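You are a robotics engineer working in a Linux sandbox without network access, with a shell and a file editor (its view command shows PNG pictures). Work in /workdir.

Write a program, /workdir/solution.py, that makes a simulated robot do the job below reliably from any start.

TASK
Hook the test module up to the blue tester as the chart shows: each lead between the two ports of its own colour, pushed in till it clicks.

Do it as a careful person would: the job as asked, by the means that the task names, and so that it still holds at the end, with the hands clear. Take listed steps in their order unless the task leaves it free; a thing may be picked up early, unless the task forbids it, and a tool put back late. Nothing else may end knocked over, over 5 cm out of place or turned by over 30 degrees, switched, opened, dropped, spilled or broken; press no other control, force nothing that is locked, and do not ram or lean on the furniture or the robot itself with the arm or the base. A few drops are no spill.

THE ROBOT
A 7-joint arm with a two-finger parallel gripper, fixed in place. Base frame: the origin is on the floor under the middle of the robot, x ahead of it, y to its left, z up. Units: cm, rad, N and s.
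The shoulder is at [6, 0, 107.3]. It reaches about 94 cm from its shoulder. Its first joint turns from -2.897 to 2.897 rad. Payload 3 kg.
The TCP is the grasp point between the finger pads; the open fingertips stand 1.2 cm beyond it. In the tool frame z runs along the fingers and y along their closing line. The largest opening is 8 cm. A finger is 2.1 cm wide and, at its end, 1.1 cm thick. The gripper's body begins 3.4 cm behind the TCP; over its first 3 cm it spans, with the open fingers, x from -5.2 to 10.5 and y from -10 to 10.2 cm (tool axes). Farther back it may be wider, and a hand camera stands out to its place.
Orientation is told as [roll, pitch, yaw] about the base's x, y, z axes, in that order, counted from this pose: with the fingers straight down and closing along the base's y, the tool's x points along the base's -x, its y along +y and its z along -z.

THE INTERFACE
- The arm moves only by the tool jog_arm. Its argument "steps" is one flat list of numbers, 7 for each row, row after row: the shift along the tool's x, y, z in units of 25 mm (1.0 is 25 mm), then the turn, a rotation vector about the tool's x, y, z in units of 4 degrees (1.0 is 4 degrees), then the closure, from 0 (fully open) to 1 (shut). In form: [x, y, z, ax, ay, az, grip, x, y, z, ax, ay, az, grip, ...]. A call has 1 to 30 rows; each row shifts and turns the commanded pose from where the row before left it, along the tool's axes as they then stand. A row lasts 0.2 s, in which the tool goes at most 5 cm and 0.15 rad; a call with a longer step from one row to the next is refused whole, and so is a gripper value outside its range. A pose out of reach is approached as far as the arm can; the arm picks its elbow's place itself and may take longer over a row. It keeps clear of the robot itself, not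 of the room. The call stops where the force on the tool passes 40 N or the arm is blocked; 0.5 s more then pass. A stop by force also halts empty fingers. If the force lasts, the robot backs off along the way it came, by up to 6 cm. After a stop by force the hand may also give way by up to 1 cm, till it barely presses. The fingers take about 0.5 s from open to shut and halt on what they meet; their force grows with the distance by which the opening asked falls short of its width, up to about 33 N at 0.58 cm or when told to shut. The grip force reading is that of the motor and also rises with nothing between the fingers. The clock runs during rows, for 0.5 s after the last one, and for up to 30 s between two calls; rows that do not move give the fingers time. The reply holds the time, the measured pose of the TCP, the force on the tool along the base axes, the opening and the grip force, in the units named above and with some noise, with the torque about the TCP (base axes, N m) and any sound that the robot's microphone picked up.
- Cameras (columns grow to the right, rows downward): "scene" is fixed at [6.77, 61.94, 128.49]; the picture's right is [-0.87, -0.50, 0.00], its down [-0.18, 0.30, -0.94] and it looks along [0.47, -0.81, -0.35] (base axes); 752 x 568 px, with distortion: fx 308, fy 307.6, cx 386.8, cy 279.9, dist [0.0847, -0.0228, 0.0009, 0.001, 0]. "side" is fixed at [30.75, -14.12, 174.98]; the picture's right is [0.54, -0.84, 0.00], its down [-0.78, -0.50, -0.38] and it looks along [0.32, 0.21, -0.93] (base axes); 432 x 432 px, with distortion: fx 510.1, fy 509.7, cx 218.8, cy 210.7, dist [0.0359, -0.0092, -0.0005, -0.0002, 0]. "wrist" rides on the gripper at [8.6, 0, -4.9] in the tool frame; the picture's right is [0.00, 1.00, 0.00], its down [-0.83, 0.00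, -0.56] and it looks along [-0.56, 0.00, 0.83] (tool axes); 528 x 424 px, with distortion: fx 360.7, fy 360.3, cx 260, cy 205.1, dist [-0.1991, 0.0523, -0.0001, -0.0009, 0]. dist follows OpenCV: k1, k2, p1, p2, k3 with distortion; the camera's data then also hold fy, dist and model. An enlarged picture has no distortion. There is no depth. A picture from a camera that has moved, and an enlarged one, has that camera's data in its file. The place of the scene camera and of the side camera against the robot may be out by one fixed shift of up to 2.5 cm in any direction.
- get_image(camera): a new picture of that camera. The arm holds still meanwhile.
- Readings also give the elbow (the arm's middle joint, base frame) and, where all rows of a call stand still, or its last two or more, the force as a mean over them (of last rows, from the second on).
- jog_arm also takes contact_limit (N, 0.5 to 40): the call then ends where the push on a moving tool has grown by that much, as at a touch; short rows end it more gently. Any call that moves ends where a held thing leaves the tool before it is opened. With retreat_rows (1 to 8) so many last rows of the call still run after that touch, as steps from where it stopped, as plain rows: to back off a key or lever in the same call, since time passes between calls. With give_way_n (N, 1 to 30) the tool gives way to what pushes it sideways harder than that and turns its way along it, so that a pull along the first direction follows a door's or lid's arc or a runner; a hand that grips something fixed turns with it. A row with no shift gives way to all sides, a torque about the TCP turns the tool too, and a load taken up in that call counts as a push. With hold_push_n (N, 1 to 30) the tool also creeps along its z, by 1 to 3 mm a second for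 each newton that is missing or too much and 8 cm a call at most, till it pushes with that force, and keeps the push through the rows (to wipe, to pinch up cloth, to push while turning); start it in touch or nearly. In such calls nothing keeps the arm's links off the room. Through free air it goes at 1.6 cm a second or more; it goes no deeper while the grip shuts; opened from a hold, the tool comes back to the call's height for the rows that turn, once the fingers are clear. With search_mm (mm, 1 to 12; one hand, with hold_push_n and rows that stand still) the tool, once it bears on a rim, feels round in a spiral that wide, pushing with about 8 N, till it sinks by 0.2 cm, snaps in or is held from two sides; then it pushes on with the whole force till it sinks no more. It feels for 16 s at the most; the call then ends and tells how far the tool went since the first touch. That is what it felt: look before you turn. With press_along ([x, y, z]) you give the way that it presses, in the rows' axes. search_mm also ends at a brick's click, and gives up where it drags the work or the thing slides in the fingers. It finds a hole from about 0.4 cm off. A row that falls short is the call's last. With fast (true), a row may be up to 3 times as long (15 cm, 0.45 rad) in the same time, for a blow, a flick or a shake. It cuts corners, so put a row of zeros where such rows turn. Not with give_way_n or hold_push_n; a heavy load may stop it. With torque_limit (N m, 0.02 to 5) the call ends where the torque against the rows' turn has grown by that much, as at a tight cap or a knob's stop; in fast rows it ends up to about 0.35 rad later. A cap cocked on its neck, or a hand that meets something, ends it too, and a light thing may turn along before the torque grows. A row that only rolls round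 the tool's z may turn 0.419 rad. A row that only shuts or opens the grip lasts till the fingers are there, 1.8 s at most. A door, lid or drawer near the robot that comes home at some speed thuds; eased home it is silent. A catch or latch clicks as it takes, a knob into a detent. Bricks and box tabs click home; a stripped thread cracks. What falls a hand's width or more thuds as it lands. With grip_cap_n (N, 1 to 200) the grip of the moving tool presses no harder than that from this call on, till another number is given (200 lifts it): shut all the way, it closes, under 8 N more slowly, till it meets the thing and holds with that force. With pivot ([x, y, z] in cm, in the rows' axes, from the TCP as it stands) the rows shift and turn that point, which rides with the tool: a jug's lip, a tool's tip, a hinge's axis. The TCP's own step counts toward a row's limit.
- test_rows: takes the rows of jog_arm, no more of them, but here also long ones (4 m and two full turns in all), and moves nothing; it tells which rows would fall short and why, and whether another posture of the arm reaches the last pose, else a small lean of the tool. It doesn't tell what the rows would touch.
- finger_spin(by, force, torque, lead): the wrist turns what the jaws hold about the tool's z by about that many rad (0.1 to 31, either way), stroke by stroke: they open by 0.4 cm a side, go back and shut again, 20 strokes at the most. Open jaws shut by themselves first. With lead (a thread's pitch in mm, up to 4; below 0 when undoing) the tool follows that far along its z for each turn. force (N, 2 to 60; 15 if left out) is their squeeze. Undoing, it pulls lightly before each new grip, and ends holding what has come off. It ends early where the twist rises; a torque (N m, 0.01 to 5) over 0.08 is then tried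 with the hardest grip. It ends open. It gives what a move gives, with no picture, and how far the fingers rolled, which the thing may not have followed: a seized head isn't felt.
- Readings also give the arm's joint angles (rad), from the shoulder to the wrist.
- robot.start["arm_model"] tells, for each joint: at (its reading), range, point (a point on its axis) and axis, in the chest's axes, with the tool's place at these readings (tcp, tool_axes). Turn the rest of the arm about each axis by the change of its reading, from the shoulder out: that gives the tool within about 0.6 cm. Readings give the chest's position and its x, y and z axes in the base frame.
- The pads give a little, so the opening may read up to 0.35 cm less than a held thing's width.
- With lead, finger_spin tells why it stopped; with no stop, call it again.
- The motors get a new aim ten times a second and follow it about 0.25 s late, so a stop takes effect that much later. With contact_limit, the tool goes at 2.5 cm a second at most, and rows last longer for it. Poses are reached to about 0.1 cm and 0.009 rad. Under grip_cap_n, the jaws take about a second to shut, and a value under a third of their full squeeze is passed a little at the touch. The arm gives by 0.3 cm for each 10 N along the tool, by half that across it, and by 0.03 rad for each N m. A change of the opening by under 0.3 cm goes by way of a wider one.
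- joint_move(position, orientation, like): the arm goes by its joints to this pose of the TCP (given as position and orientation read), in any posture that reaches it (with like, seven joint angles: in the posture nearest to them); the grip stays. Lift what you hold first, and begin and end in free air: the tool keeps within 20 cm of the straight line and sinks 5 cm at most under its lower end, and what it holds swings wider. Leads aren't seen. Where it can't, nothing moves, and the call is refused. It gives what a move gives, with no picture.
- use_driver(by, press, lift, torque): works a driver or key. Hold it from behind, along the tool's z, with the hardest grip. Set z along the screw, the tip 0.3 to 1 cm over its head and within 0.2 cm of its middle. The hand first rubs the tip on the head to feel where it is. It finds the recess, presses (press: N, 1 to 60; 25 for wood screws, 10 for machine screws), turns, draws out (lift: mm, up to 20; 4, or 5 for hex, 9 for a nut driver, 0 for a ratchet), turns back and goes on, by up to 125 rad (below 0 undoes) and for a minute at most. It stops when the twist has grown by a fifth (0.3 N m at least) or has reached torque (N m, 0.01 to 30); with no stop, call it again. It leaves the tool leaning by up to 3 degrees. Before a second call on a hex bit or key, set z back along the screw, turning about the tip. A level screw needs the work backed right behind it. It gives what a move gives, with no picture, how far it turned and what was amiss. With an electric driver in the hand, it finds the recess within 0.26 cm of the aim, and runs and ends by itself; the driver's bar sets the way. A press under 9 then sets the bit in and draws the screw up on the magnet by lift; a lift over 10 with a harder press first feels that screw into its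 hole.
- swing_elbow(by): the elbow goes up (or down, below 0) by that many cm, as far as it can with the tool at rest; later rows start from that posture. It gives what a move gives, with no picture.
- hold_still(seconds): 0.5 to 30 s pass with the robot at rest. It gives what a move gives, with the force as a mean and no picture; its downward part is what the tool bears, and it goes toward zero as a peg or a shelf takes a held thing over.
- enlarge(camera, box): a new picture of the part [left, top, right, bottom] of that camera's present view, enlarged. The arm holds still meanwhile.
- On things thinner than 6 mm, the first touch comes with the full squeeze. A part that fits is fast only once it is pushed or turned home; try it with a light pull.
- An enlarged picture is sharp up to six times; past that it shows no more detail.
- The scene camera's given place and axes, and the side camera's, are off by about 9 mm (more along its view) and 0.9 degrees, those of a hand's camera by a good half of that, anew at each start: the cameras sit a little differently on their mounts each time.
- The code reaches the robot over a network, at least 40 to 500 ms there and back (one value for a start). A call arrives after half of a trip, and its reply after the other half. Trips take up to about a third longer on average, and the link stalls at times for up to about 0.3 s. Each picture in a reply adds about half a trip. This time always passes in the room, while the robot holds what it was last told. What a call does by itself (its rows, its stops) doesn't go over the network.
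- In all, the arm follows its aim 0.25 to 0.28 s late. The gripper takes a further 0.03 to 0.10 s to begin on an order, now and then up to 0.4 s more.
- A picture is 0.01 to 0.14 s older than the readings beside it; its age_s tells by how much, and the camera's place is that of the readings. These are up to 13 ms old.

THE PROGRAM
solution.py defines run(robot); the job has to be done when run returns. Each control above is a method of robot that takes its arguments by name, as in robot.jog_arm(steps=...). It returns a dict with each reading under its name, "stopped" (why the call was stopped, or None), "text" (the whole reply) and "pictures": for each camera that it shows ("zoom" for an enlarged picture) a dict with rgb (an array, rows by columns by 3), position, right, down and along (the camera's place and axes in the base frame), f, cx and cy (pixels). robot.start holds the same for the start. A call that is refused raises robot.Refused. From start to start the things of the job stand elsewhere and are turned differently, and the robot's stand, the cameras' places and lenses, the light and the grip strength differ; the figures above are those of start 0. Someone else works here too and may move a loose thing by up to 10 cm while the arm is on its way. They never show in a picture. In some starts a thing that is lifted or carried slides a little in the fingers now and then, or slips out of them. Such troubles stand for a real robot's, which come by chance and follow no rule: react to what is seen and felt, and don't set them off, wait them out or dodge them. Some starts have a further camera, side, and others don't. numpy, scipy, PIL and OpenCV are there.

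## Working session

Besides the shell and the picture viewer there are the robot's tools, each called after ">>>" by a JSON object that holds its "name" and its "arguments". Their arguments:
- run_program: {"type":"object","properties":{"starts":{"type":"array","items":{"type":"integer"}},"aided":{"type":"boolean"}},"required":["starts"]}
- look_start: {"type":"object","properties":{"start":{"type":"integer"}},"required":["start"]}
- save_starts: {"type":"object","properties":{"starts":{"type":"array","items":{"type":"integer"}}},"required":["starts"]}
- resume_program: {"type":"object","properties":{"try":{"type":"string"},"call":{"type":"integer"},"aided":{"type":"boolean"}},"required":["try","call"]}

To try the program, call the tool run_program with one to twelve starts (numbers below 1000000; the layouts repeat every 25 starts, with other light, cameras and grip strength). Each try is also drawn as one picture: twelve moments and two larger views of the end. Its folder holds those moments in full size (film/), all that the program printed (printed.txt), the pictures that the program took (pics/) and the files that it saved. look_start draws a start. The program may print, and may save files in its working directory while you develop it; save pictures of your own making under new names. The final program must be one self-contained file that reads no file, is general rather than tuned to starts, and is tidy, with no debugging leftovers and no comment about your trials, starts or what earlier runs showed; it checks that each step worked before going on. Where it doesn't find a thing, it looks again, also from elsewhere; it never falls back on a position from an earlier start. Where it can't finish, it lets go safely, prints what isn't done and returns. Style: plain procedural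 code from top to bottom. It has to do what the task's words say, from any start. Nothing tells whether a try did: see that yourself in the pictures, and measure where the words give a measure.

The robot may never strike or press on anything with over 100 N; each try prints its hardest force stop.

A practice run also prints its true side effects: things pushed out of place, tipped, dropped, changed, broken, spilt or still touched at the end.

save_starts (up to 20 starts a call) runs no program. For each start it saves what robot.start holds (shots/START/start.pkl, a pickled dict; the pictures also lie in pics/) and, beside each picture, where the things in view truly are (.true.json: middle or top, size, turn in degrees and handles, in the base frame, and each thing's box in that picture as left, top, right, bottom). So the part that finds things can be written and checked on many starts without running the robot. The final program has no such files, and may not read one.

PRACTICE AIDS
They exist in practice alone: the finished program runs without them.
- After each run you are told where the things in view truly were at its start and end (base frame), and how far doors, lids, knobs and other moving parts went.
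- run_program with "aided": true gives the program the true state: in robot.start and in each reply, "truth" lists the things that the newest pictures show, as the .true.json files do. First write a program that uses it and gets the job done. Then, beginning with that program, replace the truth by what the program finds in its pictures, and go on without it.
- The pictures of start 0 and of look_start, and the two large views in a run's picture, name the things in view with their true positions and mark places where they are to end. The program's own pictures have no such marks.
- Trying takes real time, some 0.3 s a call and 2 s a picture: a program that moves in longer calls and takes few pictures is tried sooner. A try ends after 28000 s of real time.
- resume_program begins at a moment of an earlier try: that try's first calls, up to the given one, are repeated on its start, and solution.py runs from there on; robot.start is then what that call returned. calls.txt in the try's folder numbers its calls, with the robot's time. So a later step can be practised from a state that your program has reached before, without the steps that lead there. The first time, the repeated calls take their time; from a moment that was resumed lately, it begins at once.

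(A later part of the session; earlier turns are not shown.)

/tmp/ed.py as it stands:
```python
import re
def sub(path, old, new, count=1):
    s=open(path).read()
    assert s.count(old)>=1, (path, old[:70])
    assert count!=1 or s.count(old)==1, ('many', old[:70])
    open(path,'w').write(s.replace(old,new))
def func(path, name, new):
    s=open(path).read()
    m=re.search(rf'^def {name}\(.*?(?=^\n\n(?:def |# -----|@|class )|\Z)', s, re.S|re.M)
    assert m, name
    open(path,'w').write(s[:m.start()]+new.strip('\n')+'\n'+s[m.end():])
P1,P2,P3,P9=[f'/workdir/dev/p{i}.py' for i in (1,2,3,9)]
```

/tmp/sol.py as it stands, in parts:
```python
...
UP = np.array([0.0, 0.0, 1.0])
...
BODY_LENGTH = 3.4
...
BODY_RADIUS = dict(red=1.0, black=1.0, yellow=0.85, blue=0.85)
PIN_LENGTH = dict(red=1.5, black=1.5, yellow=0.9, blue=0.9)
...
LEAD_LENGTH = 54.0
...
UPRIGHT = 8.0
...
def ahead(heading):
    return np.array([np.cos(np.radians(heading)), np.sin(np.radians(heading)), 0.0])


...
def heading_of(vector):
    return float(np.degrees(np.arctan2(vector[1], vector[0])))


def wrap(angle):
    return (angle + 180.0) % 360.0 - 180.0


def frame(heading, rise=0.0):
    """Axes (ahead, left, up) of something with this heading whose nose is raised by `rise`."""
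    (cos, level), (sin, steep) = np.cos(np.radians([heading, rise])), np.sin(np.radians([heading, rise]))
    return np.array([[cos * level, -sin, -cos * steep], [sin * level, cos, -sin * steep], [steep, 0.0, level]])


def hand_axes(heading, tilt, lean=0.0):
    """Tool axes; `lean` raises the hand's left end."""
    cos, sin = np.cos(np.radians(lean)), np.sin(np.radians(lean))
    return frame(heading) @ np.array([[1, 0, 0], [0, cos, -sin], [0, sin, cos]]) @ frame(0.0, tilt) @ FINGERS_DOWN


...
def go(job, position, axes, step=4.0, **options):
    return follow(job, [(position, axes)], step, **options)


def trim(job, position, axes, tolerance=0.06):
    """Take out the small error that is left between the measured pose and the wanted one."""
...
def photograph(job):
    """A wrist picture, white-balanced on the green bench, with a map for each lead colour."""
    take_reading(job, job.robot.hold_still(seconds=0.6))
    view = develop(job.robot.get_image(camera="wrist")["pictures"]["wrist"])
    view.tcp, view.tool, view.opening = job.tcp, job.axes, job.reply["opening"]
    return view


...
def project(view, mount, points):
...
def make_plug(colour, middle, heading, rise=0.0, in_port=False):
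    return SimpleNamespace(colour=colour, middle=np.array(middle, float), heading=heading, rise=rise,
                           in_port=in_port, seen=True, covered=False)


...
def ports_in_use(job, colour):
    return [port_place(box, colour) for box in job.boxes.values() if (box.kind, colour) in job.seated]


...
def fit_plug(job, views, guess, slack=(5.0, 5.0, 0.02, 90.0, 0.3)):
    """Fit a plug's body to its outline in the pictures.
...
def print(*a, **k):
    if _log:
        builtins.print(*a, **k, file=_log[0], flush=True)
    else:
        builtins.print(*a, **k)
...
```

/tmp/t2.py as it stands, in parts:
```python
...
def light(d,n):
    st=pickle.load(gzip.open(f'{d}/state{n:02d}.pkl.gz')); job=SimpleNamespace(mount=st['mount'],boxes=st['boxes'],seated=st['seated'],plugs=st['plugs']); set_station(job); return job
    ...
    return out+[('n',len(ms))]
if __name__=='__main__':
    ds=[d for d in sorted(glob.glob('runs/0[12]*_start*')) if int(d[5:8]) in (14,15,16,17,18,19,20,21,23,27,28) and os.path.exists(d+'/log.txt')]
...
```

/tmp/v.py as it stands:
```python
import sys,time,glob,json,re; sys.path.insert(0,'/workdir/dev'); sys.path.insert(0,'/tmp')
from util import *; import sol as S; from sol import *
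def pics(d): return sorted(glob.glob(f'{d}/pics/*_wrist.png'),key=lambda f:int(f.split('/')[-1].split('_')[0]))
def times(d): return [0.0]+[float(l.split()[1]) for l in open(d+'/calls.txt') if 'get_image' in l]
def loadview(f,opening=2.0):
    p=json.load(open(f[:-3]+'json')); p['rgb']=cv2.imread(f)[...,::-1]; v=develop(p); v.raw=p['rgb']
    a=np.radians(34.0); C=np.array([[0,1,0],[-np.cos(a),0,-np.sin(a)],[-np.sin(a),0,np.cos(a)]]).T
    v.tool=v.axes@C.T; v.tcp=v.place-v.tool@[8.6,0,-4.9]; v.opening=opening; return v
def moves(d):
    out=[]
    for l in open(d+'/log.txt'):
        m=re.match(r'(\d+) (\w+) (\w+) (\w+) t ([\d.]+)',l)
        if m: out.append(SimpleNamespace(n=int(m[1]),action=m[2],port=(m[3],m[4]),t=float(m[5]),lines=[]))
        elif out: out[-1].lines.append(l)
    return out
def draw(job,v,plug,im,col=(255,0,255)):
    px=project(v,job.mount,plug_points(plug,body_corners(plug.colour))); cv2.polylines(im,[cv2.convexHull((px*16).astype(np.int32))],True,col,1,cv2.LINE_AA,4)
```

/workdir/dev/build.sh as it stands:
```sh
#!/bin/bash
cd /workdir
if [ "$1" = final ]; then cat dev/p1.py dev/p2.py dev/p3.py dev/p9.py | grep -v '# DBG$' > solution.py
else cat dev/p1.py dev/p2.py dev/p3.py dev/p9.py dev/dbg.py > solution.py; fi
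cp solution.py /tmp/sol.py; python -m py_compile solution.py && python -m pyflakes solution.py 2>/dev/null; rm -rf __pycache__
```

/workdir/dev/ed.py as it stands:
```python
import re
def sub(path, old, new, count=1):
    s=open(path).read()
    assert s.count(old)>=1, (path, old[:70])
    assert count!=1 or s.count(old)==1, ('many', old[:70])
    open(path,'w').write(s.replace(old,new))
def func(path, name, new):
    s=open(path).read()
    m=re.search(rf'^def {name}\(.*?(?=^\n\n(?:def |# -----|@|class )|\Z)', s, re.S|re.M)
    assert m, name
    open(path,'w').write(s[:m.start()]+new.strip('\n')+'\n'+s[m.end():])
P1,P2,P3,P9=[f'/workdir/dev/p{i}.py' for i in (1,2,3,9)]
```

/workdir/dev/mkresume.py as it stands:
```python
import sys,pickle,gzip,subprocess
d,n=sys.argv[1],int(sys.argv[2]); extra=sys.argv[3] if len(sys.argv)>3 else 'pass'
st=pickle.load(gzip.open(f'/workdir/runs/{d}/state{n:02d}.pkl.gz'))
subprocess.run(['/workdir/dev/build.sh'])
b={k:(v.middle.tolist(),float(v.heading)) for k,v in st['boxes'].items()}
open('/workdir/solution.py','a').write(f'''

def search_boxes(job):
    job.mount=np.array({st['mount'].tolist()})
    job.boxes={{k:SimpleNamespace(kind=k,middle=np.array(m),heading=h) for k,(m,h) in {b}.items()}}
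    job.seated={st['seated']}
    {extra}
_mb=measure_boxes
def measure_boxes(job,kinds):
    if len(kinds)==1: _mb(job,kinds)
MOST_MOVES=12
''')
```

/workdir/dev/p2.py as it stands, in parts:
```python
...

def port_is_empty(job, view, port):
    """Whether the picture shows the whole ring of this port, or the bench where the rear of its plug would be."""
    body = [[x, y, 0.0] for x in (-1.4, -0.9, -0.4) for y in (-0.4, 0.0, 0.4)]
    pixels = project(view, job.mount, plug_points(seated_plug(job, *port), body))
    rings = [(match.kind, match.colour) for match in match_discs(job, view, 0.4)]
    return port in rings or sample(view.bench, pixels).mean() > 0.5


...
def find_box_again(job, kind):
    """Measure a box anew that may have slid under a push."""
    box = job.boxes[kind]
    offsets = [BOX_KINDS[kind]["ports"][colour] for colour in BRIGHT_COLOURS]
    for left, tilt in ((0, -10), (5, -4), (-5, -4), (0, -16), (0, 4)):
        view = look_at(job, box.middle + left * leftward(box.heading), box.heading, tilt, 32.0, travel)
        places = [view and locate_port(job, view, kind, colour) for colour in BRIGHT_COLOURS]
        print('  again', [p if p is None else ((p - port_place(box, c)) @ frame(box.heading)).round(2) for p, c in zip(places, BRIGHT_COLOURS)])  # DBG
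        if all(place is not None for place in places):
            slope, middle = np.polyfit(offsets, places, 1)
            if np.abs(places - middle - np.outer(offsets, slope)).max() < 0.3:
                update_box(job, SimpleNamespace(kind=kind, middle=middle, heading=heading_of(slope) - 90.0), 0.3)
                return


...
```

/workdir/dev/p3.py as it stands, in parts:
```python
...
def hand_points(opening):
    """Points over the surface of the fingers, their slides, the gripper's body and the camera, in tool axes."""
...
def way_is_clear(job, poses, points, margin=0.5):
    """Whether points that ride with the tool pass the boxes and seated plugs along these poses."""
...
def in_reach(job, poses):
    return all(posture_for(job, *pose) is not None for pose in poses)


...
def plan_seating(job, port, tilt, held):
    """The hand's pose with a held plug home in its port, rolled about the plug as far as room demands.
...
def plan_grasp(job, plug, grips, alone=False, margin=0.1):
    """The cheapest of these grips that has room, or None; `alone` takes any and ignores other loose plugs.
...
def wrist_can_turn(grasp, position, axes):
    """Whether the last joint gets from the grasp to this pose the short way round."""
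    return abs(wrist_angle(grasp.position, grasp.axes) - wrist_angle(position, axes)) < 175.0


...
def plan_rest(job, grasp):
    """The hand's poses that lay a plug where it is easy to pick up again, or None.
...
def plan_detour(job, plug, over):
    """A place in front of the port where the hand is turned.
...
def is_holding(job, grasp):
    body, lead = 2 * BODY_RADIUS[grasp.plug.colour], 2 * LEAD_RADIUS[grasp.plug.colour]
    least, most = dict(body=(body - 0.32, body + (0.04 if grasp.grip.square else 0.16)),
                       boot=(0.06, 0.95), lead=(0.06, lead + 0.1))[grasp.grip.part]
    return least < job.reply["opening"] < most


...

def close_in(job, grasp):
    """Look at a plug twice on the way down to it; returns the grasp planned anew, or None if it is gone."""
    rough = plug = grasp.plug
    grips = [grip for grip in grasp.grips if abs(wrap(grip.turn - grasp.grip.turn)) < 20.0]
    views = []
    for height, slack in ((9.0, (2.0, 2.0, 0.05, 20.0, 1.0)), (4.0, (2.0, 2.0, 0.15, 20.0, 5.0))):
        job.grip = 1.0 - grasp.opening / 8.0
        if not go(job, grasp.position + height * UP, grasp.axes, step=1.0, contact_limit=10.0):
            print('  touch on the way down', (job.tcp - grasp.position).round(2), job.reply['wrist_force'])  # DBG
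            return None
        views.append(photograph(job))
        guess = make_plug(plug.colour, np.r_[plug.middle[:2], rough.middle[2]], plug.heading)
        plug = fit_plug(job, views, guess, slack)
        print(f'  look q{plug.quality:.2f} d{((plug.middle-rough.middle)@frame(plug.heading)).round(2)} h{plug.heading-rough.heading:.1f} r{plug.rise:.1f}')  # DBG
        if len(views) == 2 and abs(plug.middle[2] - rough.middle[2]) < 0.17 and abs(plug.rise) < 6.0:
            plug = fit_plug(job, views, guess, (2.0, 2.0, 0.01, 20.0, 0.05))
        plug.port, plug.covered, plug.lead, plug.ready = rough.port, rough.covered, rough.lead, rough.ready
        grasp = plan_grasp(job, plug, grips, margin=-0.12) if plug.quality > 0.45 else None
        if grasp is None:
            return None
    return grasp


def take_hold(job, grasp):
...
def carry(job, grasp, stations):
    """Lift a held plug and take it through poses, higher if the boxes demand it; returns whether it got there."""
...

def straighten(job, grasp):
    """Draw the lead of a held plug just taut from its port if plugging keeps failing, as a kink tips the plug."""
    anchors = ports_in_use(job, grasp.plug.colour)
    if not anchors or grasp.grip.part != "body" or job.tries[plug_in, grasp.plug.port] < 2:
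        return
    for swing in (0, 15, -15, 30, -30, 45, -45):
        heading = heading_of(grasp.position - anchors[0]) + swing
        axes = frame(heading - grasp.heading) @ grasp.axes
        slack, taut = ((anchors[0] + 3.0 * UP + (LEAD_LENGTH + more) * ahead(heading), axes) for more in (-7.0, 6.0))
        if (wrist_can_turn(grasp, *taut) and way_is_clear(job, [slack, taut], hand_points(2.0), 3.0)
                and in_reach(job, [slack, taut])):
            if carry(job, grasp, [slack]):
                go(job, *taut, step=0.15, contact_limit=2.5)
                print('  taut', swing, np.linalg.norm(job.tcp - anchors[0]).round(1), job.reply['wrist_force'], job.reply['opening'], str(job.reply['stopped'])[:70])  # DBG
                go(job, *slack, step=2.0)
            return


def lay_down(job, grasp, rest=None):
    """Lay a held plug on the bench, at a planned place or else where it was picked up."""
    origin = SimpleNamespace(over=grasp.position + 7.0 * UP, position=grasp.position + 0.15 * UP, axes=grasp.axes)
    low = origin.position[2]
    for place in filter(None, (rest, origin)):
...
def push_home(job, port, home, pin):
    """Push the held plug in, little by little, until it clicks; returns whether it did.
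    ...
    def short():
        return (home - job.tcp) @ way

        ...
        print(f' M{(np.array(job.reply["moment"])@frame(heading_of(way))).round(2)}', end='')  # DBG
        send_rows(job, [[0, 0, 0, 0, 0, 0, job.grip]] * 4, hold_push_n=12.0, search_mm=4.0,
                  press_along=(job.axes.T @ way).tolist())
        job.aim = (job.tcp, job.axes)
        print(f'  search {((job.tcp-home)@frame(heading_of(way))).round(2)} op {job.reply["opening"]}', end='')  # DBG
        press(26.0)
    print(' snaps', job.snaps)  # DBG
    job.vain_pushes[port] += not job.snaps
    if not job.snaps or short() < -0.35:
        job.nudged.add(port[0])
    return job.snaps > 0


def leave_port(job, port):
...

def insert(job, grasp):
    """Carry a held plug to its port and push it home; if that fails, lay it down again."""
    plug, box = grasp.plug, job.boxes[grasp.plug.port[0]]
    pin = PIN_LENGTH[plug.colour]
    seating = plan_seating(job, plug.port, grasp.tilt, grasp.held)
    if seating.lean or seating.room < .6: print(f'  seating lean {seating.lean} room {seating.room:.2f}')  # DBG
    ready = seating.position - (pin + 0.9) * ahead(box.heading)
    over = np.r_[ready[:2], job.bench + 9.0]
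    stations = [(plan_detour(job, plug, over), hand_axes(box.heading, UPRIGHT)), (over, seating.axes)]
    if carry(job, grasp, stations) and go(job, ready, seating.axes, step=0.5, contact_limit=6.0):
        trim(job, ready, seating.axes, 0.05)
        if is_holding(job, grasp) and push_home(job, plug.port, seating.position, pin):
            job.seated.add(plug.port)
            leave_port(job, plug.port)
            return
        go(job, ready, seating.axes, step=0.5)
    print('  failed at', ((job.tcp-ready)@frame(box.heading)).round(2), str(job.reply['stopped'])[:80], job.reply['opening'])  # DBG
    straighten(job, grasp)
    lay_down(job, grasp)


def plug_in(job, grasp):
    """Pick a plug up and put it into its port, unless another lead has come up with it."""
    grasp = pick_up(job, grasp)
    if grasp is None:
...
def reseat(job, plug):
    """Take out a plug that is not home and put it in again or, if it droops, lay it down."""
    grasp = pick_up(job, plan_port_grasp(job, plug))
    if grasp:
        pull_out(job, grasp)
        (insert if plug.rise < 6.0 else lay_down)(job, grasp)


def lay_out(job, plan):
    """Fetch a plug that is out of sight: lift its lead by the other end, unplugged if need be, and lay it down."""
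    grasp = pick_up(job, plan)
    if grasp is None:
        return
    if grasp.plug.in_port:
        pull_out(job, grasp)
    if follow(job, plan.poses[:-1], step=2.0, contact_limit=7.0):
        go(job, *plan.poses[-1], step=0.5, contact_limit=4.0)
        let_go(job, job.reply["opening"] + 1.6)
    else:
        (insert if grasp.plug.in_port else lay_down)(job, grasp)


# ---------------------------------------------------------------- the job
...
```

View /tmp/m.png

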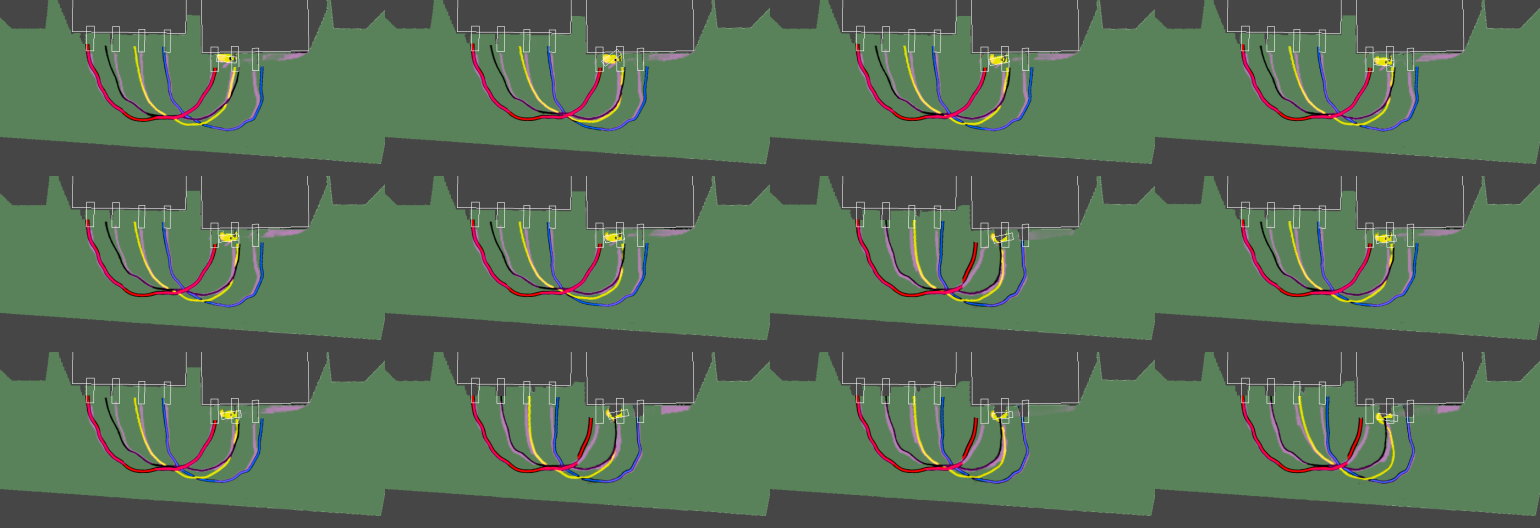

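```bash
cd /workdir; cat runs/0{19,20,21,23,27,28,29}_*/log.txt | awk '/^[0-9]+ /{c=$4} /^  grip.* lead[0-9]/{print ((c=="red"||c=="black")?"thick":"thin"), $2}' | sort | uniq -c | tr '\n' ';'; sed -i 's/lead=(0.06, lead + 0.1))/lead=(0.06, lead + 0.03))/' dev/p3.py; python dev/mkresume.py 028_start807 26 "job.tries[plug_in,('tester','yellow')]=0"; sed -i 's/^MOST_MOVES=12/MOST_MOVES=26/' solution.py
```

```text
      2 thick 0.43;      1 thick 0.44;      1 thick 0.46;      1 thick 0.47;      1 thick 0.48;      4 thick 0.49;      5 thick 0.51;      5 thick 0.52;      2 thick 0.53;      2 thick 0.55;      1 thick 0.58;      1 thick 0.81;      1 thin 0.23;      2 thin 0.24;      1 thin 0.25;      1 thin 0.26;      1 thin 0.27;      4 thin 0.29;      4 thin 0.3;      8 thin 0.31;      5 thin 0.32;      5 thin 0.33;      4 thin 0.34;      1 thin 0.35;      2 thin 0.36;      4 thin 0.37;      3 thin 0.38;      2 thin 0.39;      2 thin 0.4;      2 thin 0.41;      2 thin 0.46;      1 thin 0.47;      2 thin 0.48;      3 thin 0.49;      1 thin 0.53;
```

```bash
cd /workdir; sed -i 's/lead=(0.06, lead + 0.03))/lead=(0.06, lead + 0.05))/' dev/p3.py; python dev/mkresume.py 028_start807 26 "job.tries[plug_in,('tester','yellow')]=0"; sed -i 's/^MOST_MOVES=12/MOST_MOVES=26/' solution.py
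```

```text
(no output)
```

>>> {"name": "resume_program", "arguments": {"try": "028_start807", "call": 727}}

```text
start 807: the program ran to its end; ended at 2348 s after 504 calls; force stops 1, the hardest at 40 N; side effects: none; picture: runs/030_start807/film.png
truly, at the start (base frame, cm): red lead middle [25.2, 34.0, 74.4]; red plug middle [4.8, 55.6, 75.0], turned -142.0 degrees; red plug middle [45.7, 12.3, 75.0], turned -140.0 degrees; black lead middle [21.9, 41.7, 74.4]; black plug middle [1.9, 63.8, 75.0], turned -143.0 degrees; black plug middle [42.0, 19.7, 75.0], turned -143.0 degrees; yellow lead middle [30.5, 38.4, 74.3]; yellow plug middle [12.7, 61.9, 74.8], turned 39.0 degrees; yellow plug middle [48.5, 15.0, 74.8], turned 39.0 degrees; blue lead middle [38.3, 42.8, 74.3]; blue plug middle [20.2, 66.1, 74.8], turned 40.0 degrees; blue plug middle [56.4, 19.5, 74.8], turned 40.0 degrees; blue tester middle [53.8, 47.0, 80.5], turned -42.0 degrees
truly, at the end (base frame, cm): red lead middle [19.3, 51.6, 76.2]; red plug middle [18.0, 74.0, 78.8], turned 59.0 degrees; red plug middle [39.6, 47.8, 78.8], turned -99.0 degrees; black lead middle [24.3, 47.3, 76.1]; black plug middle [23.2, 69.4, 78.8], turned 59.0 degrees; black plug middle [43.7, 43.9, 78.7], turned -113.0 degrees; yellow lead middle [27.3, 39.0, 75.2]; yellow plug middle [28.3, 64.3, 78.7], turned 74.0 degrees; yellow plug middle [44.3, 23.9, 75.1], turned 88.0 degrees; blue lead middle [31.5, 39.4, 75.8]; blue plug middle [33.4, 59.8, 78.7], turned -38.0 degrees; blue plug middle [47.7, 40.1, 78.7], turned -146.0 degrees; blue tester middle [53.9, 47.0, 80.5], turned -42.0 degrees
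NOT done too many attempts ['yellow in the tester']
```

```bash
cd /workdir; grep -v '^   \|rake [de]' runs/030_start807/log.txt | cut -c1-200
```

```text
0 rake tester yellow t 1371.6 1 / 1
1 shift tester yellow t 1408.0 1 / 1
  grip 0.48 [ 0.2  -0.04  0.1 ] F[-0.5, 1.8, 5.2] c9.3 lead12 turn -15 tilt 4.0 op 3.3 cov True
2 rake tester yellow t 1446.9 1 / 1
3 shift tester yellow t 1482.8 1 / 1
  grip 0.48 [ 0.02 -0.1   0.1 ] F[1.6, 0.6, 2.1] c9.6 lead14 turn -15 tilt 4.0 op 3.3 cov False
4 shift tester yellow t 1520.3 1 / 1
  grip 0.48 [-0.03 -0.04  0.12] F[0.4, 2.3, 0.6] c7.5 lead16 turn -15 tilt 4.0 op 3.3 cov False
5 rake tester yellow t 1556.9 1 / 1
6 rake tester yellow t 1585.7 1 / 1
7 rake tester yellow t 1613.9 1 / 1
8 shift tester yellow t 1671.7 1 / 1
  STOP {'contact_limit': 5.0} stopped in row 7: the force on the tool passed its limit at 40 N (the readings are from after the stop); the commanded pose is now the measured one [35.89 35.87 75.48] [ 
  grip 0.52 [ 0.05 -0.01  0.1 ] F[-0.3, 1.3, 0.8] c8.3 lead16 turn 0 tilt 17.0 op 2.7 cov False
9 shift tester yellow t 1702.0 1 / 1
  grip 0.49 [-0.06 -0.05  0.14] F[-0.3, -1.3, 0.6] c11.0 lead6 turn -15 tilt 27.0 op 3.3 cov False
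10 shift tester yellow t 1738.2 1 / 1
  grip 0.51 [-0.04 -0.02  0.11] F[2.4, 0.8, 2.3] c8.3 lead16 turn 165 tilt 4.0 op 3.3 cov False
11 rake tester yellow t 1798.3 1 / 1
12 rake tester yellow t 1832.6 1 / 1
13 shift tester yellow t 1858.7 1 / 1
  SHORT [-0.8 -2.5 -1.6] 0.01 [ 2.859  0.239 -1.566  2.543  0.298  0.66   1.868]
  SHORT [0.  0.  3.1] 0.0 [ 2.852  0.358 -1.548  2.529  0.476  0.705  1.74 ]
  ESCAPE [20.39 42.1  90.83] [ 2.852  0.358 -1.548  2.529  0.476  0.705  1.74 ]
  SHORT [-18.    3.1  24.7] 1.99 [ 2.852  0.358 -1.548  2.529  0.475  0.703  1.74 ]
14 shift tester yellow t 1878.6 1 / 1
  grip 0.33 [0.03 0.02 0.13] F[-0.4, -0.3, 0.2] c4.6 lead28 turn 0 tilt 17.0 op 1.8 cov True
  carry h0.0 True None 0.33 F[-0.1, 0.1, -0.8] q[ 2.4  0.5 -1.2  2.3  0.2  0.9  1.9]
15 rake tester yellow t 1933.4 1 / 1
16 shift tester yellow t 1960.8 1 / 1
  grip 0.35 [0.08 0.   0.08] F[-0.3, -0.9, 0.4] c2.2 lead10 turn 0 tilt 4.0 op 1.8 cov False
  carry h0.0 True None 0.35 F[-0.5, -0.1, -1.8] q[ 0.9  0.2 -0.2  2.6 -0.1  0.3  1.3]
17 rake tester yellow t 2001.6 1 / 1
18 shift tester yellow t 2029.8 1 / 1
  look q0.90 d[ 0.01 -0.05  0.  ] h0.9 r0.0
  look q0.89 d[ 0.02 -0.05 -0.  ] h0.8 r1.6
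  grip 1.54 [-0.02 -0.03  0.01] F[0.1, -0.6, 0.0] c0.5 body0 turn 180 tilt 4.0 op 3.5 cov False
  carry h0.0 True None 1.54 F[-0.5, 0.3, 0.9] q[ 0.2  0.3  0.3  2.5 -0.1  0.4 -2. ]
19 plug_in tester yellow t 2074.9 1 / 1
  look q1.00 d[-0.06  0.07 -0.01] h0.1 r-0.1
  look q1.00 d[ 0.03  0.08 -0.05] h0.3 r-1.6
  grip 1.51 [ 0.01  0.05 -0.01] F[0.3, 0.2, 0.2] c0.6 body1 turn 8 tilt 30.0 op 3.8 cov False
  carry h0.0 True None 1.51 F[0.4, 1.2, 0.6] q[ 2.   0.7 -1.1  2.4  0.3  0.6  1.8]
  carry h0.0 False stopped in row 22: the force on the tool changed by as much  1.51 F[-0.1, 0.4, 0.5] q[ 0.1  0.5  0.5  2.4  0.2 -0.2 -0.7]
  failed at [-0.09  0.04  3.04] stopped in row 22: the force on the tool changed by as much as was asked; the co 1.51
  carry h0.0 True None 1.51 F[0.7, 0.0, -0.3] q[ 2.2  1.2 -1.3  2.4  0.9  0.9  1.3]
20 plug_in tester yellow t 2132.2 1 / 1
  look q0.73 d[-0.24 -0.    0.  ] h4.6 r0.0
  look q0.48 d[-0.44  0.03  0.1 ] h5.5 r3.0
21 plug_in tester yellow t 2159.8 1 / 1
  look q0.76 d[-0.17 -0.23 -0.  ] h14.7 r-0.0
  look q0.48 d[-0.29 -0.19  0.04] h17.3 r0.8
22 plug_in tester yellow t 2188.4 1 / 1
  look q0.71 d[-0.23  0.09 -0.  ] h-1.9 r-0.0
  look q0.26 d[-0.3   0.11  0.03] h-2.9 r0.3
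23 plug_in tester yellow t 2218.2 1 / 1
  look q0.73 d[-0.23 -0.03  0.  ] h4.5 r-0.0
  look q0.40 d[-0.35 -0.04  0.05] h3.2 r1.5
24 plug_in tester yellow t 2247.3 1 / 1
  look q0.76 d[-0.2  -0.25 -0.  ] h15.6 r-0.0
  look q0.50 d[-0.28 -0.2   0.04] h16.3 r-0.2
  grip 1.55 [ 0.04  0.04 -0.02] F[-0.9, -1.0, 0.0] c2.9 body1 turn 0 tilt 30.0 op 3.5 cov False
  carry h0.0 True None 1.55 F[-0.5, 0.1, 0.1] q[ 1.9  0.6 -1.2  2.8 -0.5 -0.2  1.5]
  carry h0.0 True None 1.55 F[-0.6, 0.5, -1.2] q[ 0.1  0.5  0.3  2.4 -0.4 -0.2 -0.1]
  failed at [0.02 0.07 2.24] stopped in row 4: the force on the tool changed by as much as was asked; the com 1.55
  carry h0.0 True None 1.55 F[0.5, 0.5, -0.7] q[ 2.1  1.1 -1.2  2.4  0.9  0.8  1.4]
  taut 0 57.8 [-1.8, 3.0, -0.8] 1.55 stopped in row 16: the force on the tool changed by as much as was ask
  carry h0.0 True None 1.55 F[0.6, 0.4, 0.0] q[ 1.7  0.5 -0.8  2.7  0.9 -0.2  0.3]
25 plug_in tester yellow t 2331.2 1 / 1
  look q0.79 d[ 0.   -0.04 -0.  ] h5.8 r-0.1
Not done (too many attempts). Not plugged in: yellow in the tester.
```

```bash
cd /workdir; python - <<'E'
import sys; sys.path.insert(0,'/tmp')
from v import *
d='runs/030_start807'; fs=pics(d); ts=times(d); print(len(fs),len(ts)); ts=ts[-len(fs):]
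ims=[]
for t in (2075,2090,2101,2132,2146,2247,2262,2274,2327,2331,2343):
    i=int(np.argmin(np.abs(np.array(ts)-t))); im=cv2.resize(cv2.imread(fs[i]),None,fx=.75,fy=.75,interpolation=cv2.INTER_AREA); cv2.putText(im,str(ts[i]),(4,20),0,.7,(255,255,255),2); ims.append(im)
ims.append(ims[0]*0)
cv2.imwrite('/tmp/m.png',np.vstack([np.hstack(ims[i:i+4]) for i in range(0,12,4)]))
E
```

```text
86 196
```

View /tmp/m.png

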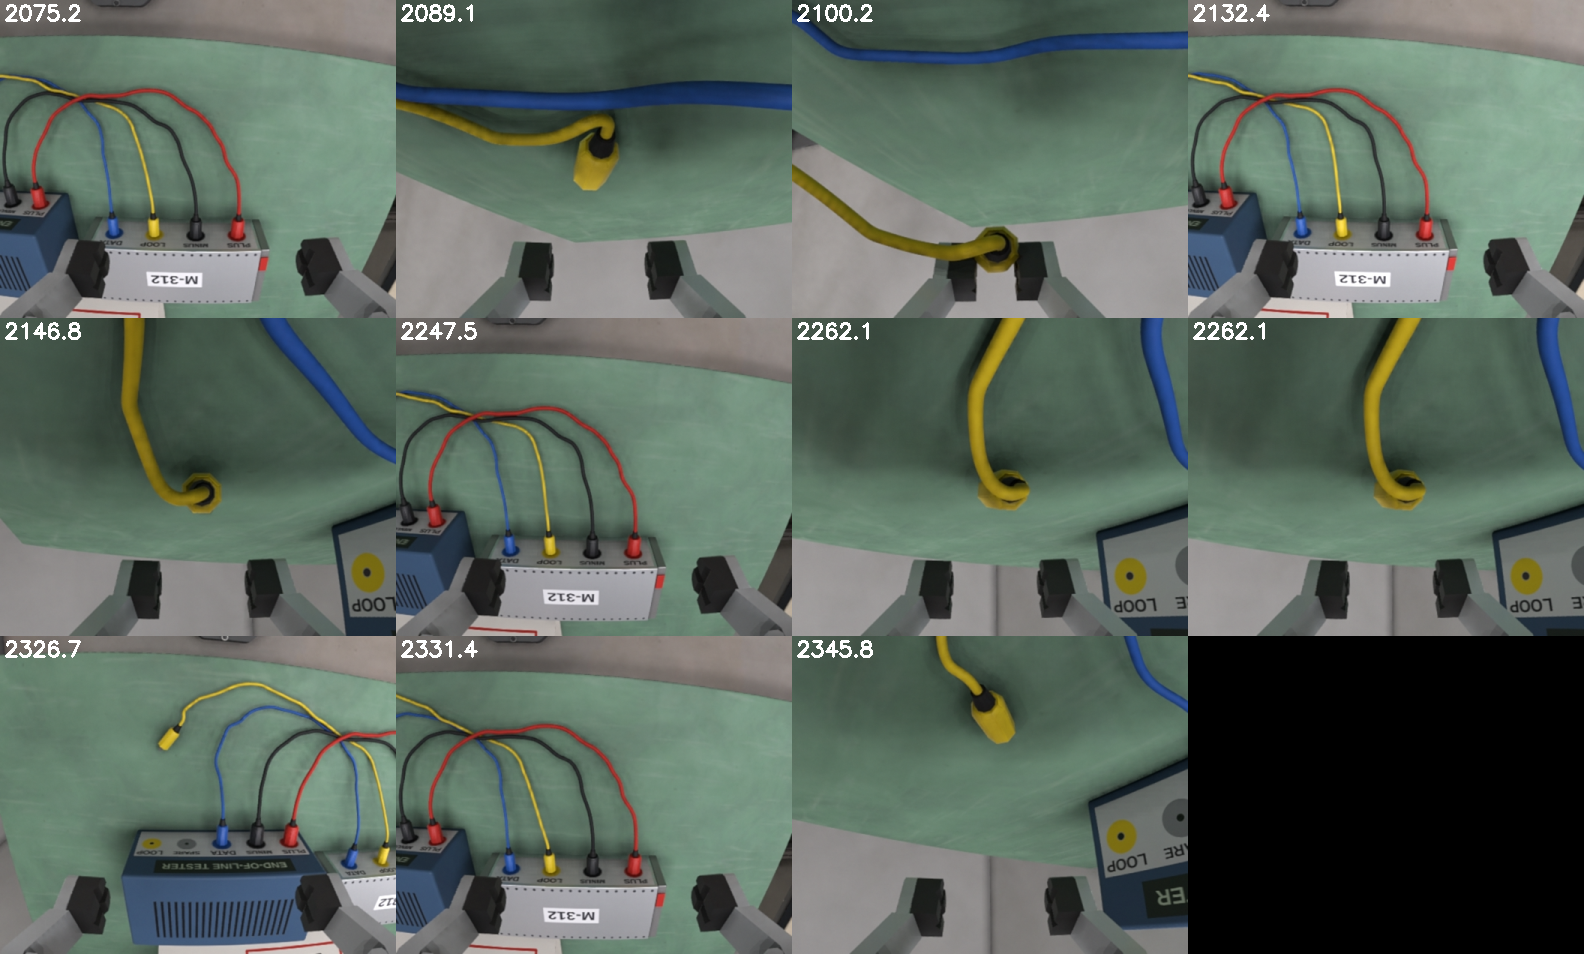

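```bash
cd /workdir; cat > /tmp/e5.py <<'E'
import sys; sys.path.insert(0,'/tmp')
from ed import *
sub(P2,'''def port_is_empty(job, view, port):''','''def fit_lying_plug(job, views, guess):
    """Fit a plug on the bench to two close pictures; it counts as level unless a tipped pose fits clearly better."""
    fits = []
    for rise in (0.0, -15.0, -30.0):
        radius, (cos, sin) = BODY_RADIUS[guess.colour], np.abs(frame(0.0, rise)[::2, 0])
        middle = np.r_[guess.middle[:2], job.bench + radius * cos + BODY_LENGTH / 2 * sin]
        start = make_plug(guess.colour, middle, guess.heading, rise)
        fits.append(fit_plug(job, views, start, (2.0, 2.0, 0.15, 20.0, 5.0)))
        if not rise and abs(fits[0].middle[2] - middle[2]) < 0.17 and abs(fits[0].rise) < 6.0:
            fits = [fit_plug(job, views, start, (2.0, 2.0, 0.01, 20.0, 0.05))]
    return max(fits, key=lambda fit: fit.quality + 0.15 * (fit is fits[0]))


def port_is_empty(job, view, port):''')
func(P3,'close_in','''
def close_in(job, grasp):
    """Look at a plug twice on the way down to it; returns the grasp planned anew, or None if it is gone."""
    rough = plug = grasp.plug
    grips = [grip for grip in grasp.grips if abs(wrap(grip.turn - grasp.grip.turn)) < 20.0]
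    views = []
    for height, least_quality in ((9.0, 0.35), (4.0, 0.45)):
        job.grip = 1.0 - grasp.opening / 8.0
        if not go(job, grasp.position + height * UP, grasp.axes, step=1.0, contact_limit=10.0):
            print('  touch on the way down', (job.tcp - grasp.position).round(2), job.reply['wrist_force'])  # DBG
            return None
        views.append(photograph(job))
        if len(views) == 1:
            plug = fit_plug(job, views, make_plug(plug.colour, plug.middle, plug.heading), (2.0, 2.0, 0.05, 20.0, 1.0))
        else:
            plug = fit_lying_plug(job, views, plug)
        print(f'  look q{plug.quality:.2f} d{((plug.middle-rough.middle)@frame(plug.heading)).round(2)} h{plug.heading-rough.heading:.1f} r{plug.rise:.1f}')  # DBG
        plug.port, plug.covered, plug.lead, plug.ready = rough.port, rough.covered, rough.lead, rough.ready
        grasp = plan_grasp(job, plug, grips, margin=-0.12) if plug.quality > least_quality else None
        if grasp is None:
            return None
    return grasp
''')
func(P3,'straighten','''
def straighten(job, grasp):
    """Where plugging keeps failing, draw the lead just taut from its port, as a kink in it tips the held plug.

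    Returns whether that was done.
    """
    anchors = ports_in_use(job, grasp.plug.colour)
    if not anchors or grasp.grip.part != "body" or job.tries[plug_in, grasp.plug.port] < 2:
        return False
    for swing in (0, 15, -15, 30, -30, 45, -45):
        heading = heading_of(grasp.position - anchors[0]) + swing
        axes = frame(heading - grasp.heading) @ grasp.axes
        slack, taut = ((anchors[0] + 3.0 * UP + (LEAD_LENGTH + more) * ahead(heading), axes) for more in (-7.0, 6.0))
        if (wrist_can_turn(grasp, *taut) and way_is_clear(job, [slack, taut], hand_points(2.0), 3.0)
                and in_reach(job, [slack, taut])):
            if not (is_holding(job, grasp) and carry(job, grasp, [slack])):
                return False
            go(job, *taut, step=0.15, contact_limit=2.5)
            print('  taut', swing, np.linalg.norm(job.tcp - anchors[0]).round(1), job.reply['wrist_force'], job.reply['opening'], str(job.reply['stopped'])[:70])  # DBG
            return go(job, *slack, step=2.0)
    return False
''')
func(P3,'insert','''
def insert(job, grasp):
    """Carry a held plug to its port, push it home and let go; returns False, still holding it, if that fails."""
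    plug, box = grasp.plug, job.boxes[grasp.plug.port[0]]
    pin = PIN_LENGTH[plug.colour]
    seating = plan_seating(job, plug.port, grasp.tilt, grasp.held)
    if seating.lean or seating.room < .6: print(f'  seating lean {seating.lean} room {seating.room:.2f}')  # DBG
    ready = seating.position - (pin + 0.9) * ahead(box.heading)
    over = np.r_[ready[:2], job.bench + 9.0]
    stations = [(plan_detour(job, plug, over), hand_axes(box.heading, UPRIGHT)), (over, seating.axes)]
    if carry(job, grasp, stations) and go(job, ready, seating.axes, step=0.5, contact_limit=6.0):
        trim(job, ready, seating.axes, 0.05)
        if is_holding(job, grasp) and push_home(job, plug.port, seating.position, pin):
            job.seated.add(plug.port)
            leave_port(job, plug.port)
            return True
        go(job, ready, seating.axes, step=0.5)
    print('  failed at', ((job.tcp-ready)@frame(box.heading)).round(2), str(job.reply['stopped'])[:80], job.reply['opening'])  # DBG
    job.nudged.add(box.kind)
    return False
''')
sub(P3,"    if not job.snaps or short() < -0.35:\n","    if short() < -0.35:\n")
sub(P3,'''        lay_down(job, grasp)
        return
    insert(job, grasp)
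    if port in job.seated:
        job.tries = collections.Counter({move: count / 2 for move, count in job.tries.items()})
''','''        lay_down(job, grasp)
    elif insert(job, grasp):
        job.tries = collections.Counter({move: count / 2 for move, count in job.tries.items()})
    else:
        lay_down(job, grasp, plan_rest(job, grasp) if straighten(job, grasp) else None)
''')
sub(P3,"        (insert if plug.rise < 6.0 else lay_down)(job, grasp)\n","        if plug.rise > 6.0 or not insert(job, grasp):\n            lay_down(job, grasp)\n")
sub(P3,"    else:\n        (insert if grasp.plug.in_port else lay_down)(job, grasp)\n","    elif not (grasp.plug.in_port and insert(job, grasp)):\n        lay_down(job, grasp)\n")
sub(P2,'"""Measure a box anew that may have slid under a push."""','"""Measure a box anew that may have slid."""')
E
python /tmp/e5.py; dev/build.sh; cat > /tmp/t5.py <<'E'
import sys,gzip,os; sys.path.insert(0,'/tmp')
from t2 import *
def one(d):
    out=[]; fs=pics(d); ts=times(d)[-len(fs):]
    for m in moves(d):
        L=[l for l in m.lines if 'look q' in l]
        if len(L)!=2 or float(L[1].split()[1][1:])>0.92: continue
        job=light(d,m.n); p=[q for q in job.plugs if q.port==m.port][0]; k=[i for i,t in enumerate(ts) if t>m.t+1.5][:2]
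        vs=[loadview(fs[i]) for i in k]; a=fit_plug(job,vs[:1],make_plug(p.colour,p.middle,p.heading),(2,2,.05,20,1)); t=time.time(); f=fit_lying_plug(job,vs,a); t=time.time()-t
        im=None
        if abs(f.rise)>3:
            ims=[]
            for v in vs:
                im=v.raw[...,::-1].copy(); draw(job,v,f,im); c=project(v,job.mount,f.middle).astype(int); ims.append(cv2.resize(im[max(c[1]-60,0):,max(c[0]-60,0):][:120,:120],(160,160)))
            im=np.vstack(ims); cv2.putText(im,f'{d[-3:]}:{m.n} {f.rise:.0f} {f.quality:.2f}',(2,14),0,.45,(255,255,255),1)
        out.append((im,f"{d[5:]}:{m.n} {m.action} {p.colour} old {L[1].split()[1]} {L[1].split()[-1]} new q{f.quality:.2f} r{f.rise:.0f} z{f.middle[2]-p.middle[2]:.2f} ok {any('snaps 1' in l for l in m.lines)} {t:.1f}s"))
    return out
if __name__=='__main__':
    R=sum(Pool(2).map(one,sorted(glob.glob('runs/02[378]_start*'))+['runs/030_start807']),[]); print(len(R))
    ims=[r[0] for r in R if r[0] is not None]; print('\n'.join(r[1] for r in R if r[0] is not None))
    while len(ims)%12: ims.append(ims[0]*0)
    cv2.imwrite('/tmp/m.png',np.vstack([np.hstack(ims[i:i+12]) for i in range(0,len(ims),12)]))
E
python /tmp/t5.py
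```

```text
133
023_start601:8 plug_in black old q0.90 r-4.9 new q0.91 r-15 z0.32 ok True 0.1s
023_start602:15 plug_in blue old q0.81 r-3.0 new q1.00 r-15 z0.32 ok True 0.2s
023_start610:51 plug_in yellow old q0.72 r-0.7 new q0.88 r-20 z0.37 ok False 0.1s
023_start613:11 plug_in yellow old q0.82 r-6.9 new q1.00 r-14 z0.31 ok True 0.1s
023_start616:11 plug_in black old q0.82 r-2.8 new q0.91 r-14 z0.34 ok True 0.1s
028_start807:4 plug_in black old q0.81 r-2.5 new q0.93 r-16 z0.33 ok True 0.2s
028_start807:26 plug_in yellow old q0.26 r2.4 new q0.84 r-27 z0.76 ok False 0.1s
028_start807:27 plug_in yellow old q0.23 r2.4 new q0.73 r-27 z0.76 ok False 0.1s
028_start807:28 plug_in yellow old q0.35 r2.5 new q0.79 r-27 z0.74 ok False 0.1s
028_start807:29 plug_in yellow old q0.22 r2.7 new q0.74 r-27 z0.74 ok False 0.1s
028_start807:30 plug_in yellow old q0.28 r2.7 new q0.79 r-27 z0.75 ok False 0.1s
028_start807:34 plug_in yellow old q0.36 r0.1 new q0.71 r-22 z0.68 ok False 0.1s
028_start807:42 plug_in yellow old q0.57 r-1.9 new q0.72 r-13 z0.42 ok False 0.1s
028_start807:43 shift yellow old q0.54 r-1.7 new q0.86 r-29 z0.73 ok False 0.1s
028_start807:45 plug_in yellow old q0.34 r-0.1 new q0.69 r-28 z0.72 ok False 0.1s
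028_start807:46 shift yellow old q0.49 r-1.7 new q0.77 r-18 z0.41 ok False 0.1s
028_start807:48 plug_in yellow old q0.27 r0.9 new q0.73 r-29 z0.74 ok False 0.1s
028_start807:49 shift yellow old q0.61 r-2.7 new q0.77 r-30 z0.72 ok False 0.1s
028_start807:51 plug_in yellow old q0.32 r0.4 new q0.69 r-27 z0.71 ok False 0.1s
028_start807:52 shift yellow old q0.57 r-1.4 new q0.86 r-28 z0.73 ok False 0.1s
028_start807:54 plug_in yellow old q0.24 r0.3 new q0.70 r-28 z0.73 ok False 0.1s
028_start807:55 shift yellow old q0.40 r-1.7 new q0.69 r-20 z0.43 ok False 0.1s
030_start807:20 plug_in yellow old q0.48 r3.0 new q0.91 r-21 z0.40 ok False 0.1s
030_start807:21 plug_in yellow old q0.48 r0.8 new q0.85 r-21 z0.42 ok False 0.1s
030_start807:22 plug_in yellow old q0.26 r0.3 new q0.88 r-23 z0.56 ok False 0.1s
030_start807:23 plug_in yellow old q0.40 r1.5 new q0.94 r-21 z0.40 ok False 0.1s
030_start807:24 plug_in yellow old q0.50 r-0.2 new q0.88 r-21 z0.42 ok False 0.2s
```

View /tmp/m.png

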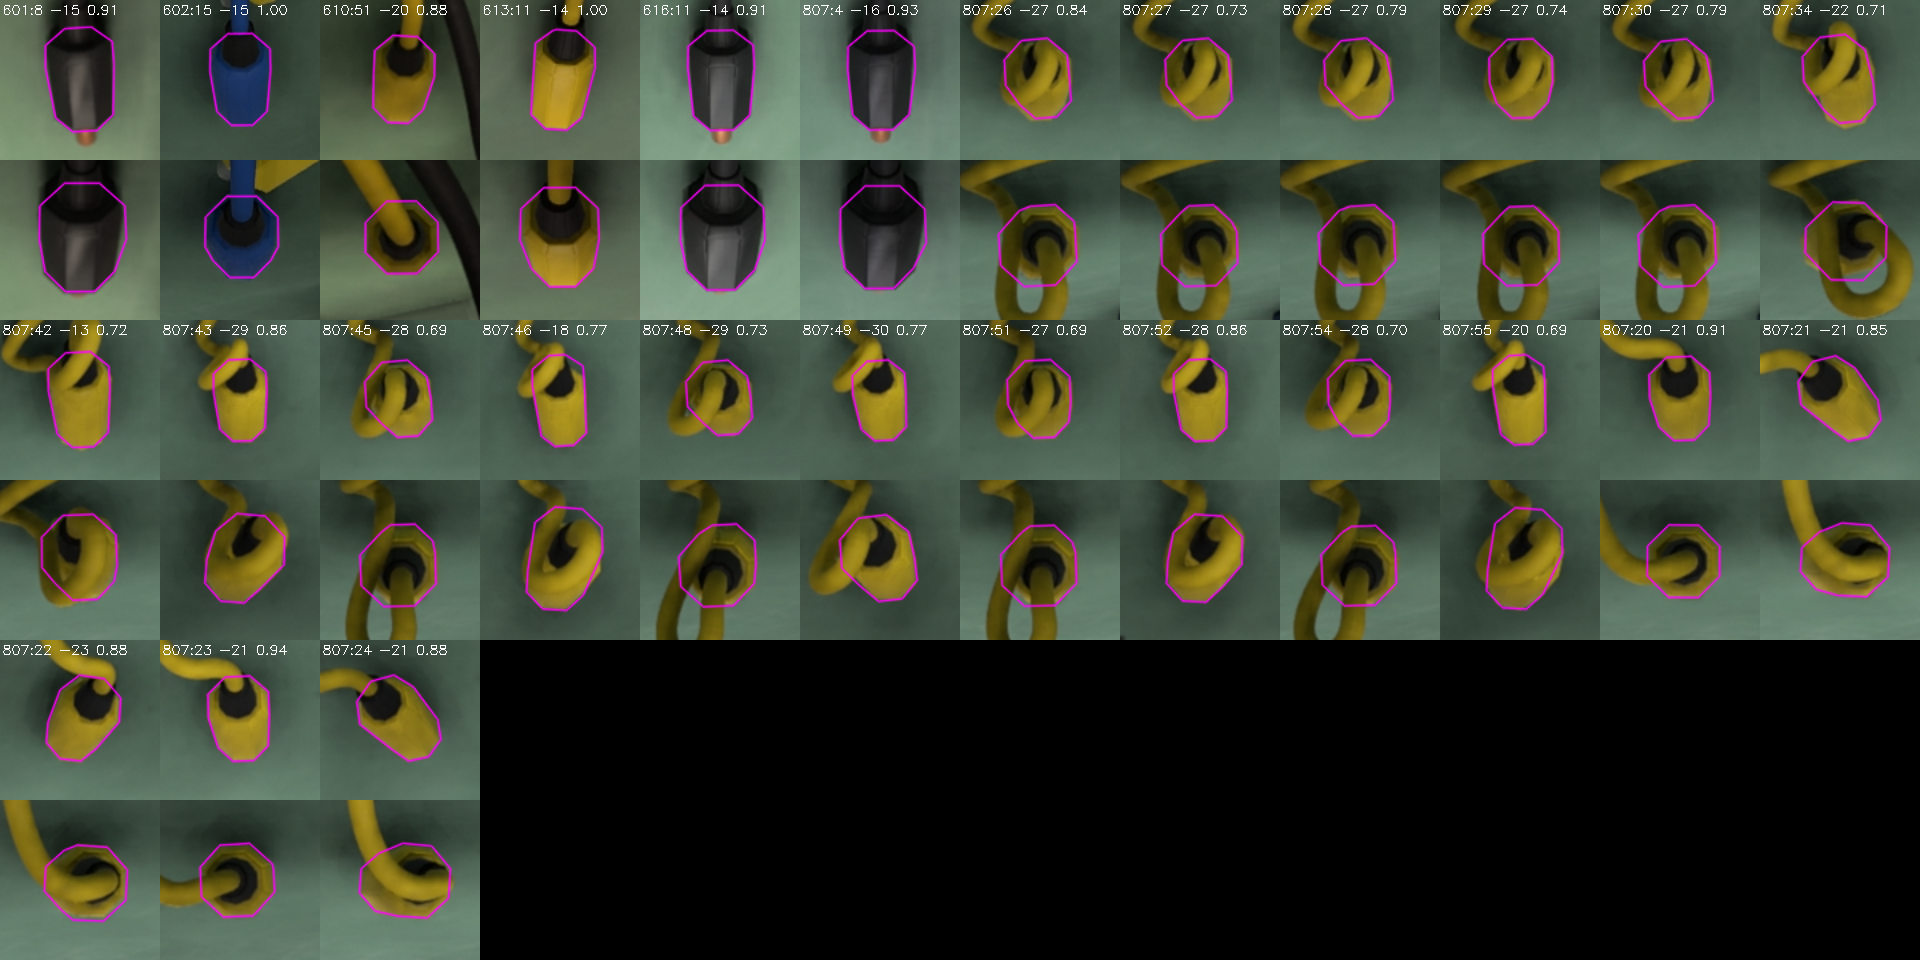

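```bash
cd /workdir; python /tmp/ih.py 023-601:8 023-602:15 023-613:11 023-616:11 028-807:4 023-610:51; for a in 601:8 602:15 613:11 616:11 610:51; do grep -A9 "^${a#*:} plug_in" runs/023_start${a%:*}/log.txt | grep 'look\|push' | cut -c1-150; done; cat > /tmp/t6.py <<'E'
import sys; sys.path.insert(0,'/tmp')
from t2 import *
for a in '023-601:8 023-602:15 023-613:11 023-616:11 028-807:4 023-610:51 028-807:42 028-807:46 028-807:49 030-807:24'.split():
    d,n=a.split(':'); d='runs/'+d.replace('-','_start'); fs=pics(d); ts=times(d)[-len(fs):]; m=[m for m in moves(d) if m.n==int(n)][0]
    job=light(d,m.n); p=[q for q in job.plugs if q.port==m.port][0]; vs=[loadview(fs[i]) for i in [i for i,t in enumerate(ts) if t>m.t+1.5][:2]]
    g=fit_plug(job,vs[:1],make_plug(p.colour,p.middle,p.heading),(2,2,.05,20,1)); g=make_plug(p.colour,np.r_[g.middle[:2],p.middle[2]],g.heading)
    print(a,round(fit_plug(job,vs,g,(2,2,.15,20,5)).quality,2),round(fit_plug(job,vs,g,(2,2,.01,20,.05)).quality,2))
E
python /tmp/t6.py
```

```text
  look q0.77 d[-0.09  0.08 -0.  ] h4.7 r-0.1
  look q0.90 d[ 0.25  0.07 -0.07] h4.8 r-4.9
  push False 0.64:5 0.55:7 0.52:8 0.44:12 0.39:14 0.17:12 -0.02:12 snaps 1
  look q1.00 d[ 0.11 -0.   -0.01] h0.9 r-0.0
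  look q0.81 d[-0.04 -0.07 -0.  ] h0.5 r-0.0
  look q0.81 d[ 0.12 -0.07 -0.02] h0.5 r-3.0
  push False 0.75:6 0.72:10 0.71:16 0.46:14 0.38:17 0.35:18 0.13:17 0.08:22 snaps 1
  look q1.00 d[-0.16 -0.05 -0.  ] h-0.2 r-0.1
  look q0.85 d[-0.12  0.14 -0.  ] h-5.5 r-0.0
  look q0.82 d[0.18 0.13 0.  ] h-4.7 r-6.9
  push False 0.57:1 0.46:2 0.32:5 0.26:6 0.23:8 0.15:9 -0.09:10 -0.20:10 snaps 1
  look q1.00 d[-0.08 -0.   -0.  ] h-0.5 r-0.1
  look q0.88 d[0.04 0.03 0.  ] h1.0 r-0.1
  look q0.82 d[ 0.15  0.03 -0.01] h1.1 r-2.8
  push False 0.80:4 0.66:4 0.59:8 0.50:11 0.44:12 0.39:16 0.08:12 snaps 1
  look q1.00 d[ 0.05  0.04 -0.01] h1.9 r-0.1
  look q0.75 d[-0.22 -0.18  0.  ] h10.5 r-0.0
  look q0.72 d[-0.23 -0.19  0.01] h11.8 r-0.7
  look q0.98 d[-0.14 -0.06  0.01] h2.0 r-0.0
  look q0.83 d[-0.22 -0.02  0.06] h2.7 r-1.4
023-601:8 0.9 0.75
023-602:15 0.81 0.79
023-613:11 0.82 0.77
023-616:11 0.82 0.74
028-807:4 0.81 0.74
023-610:51 0.72 0.72
028-807:42 0.57 0.52
028-807:46 0.49 0.49
028-807:49 0.61 0.59
030-807:24 0.5 0.48
```

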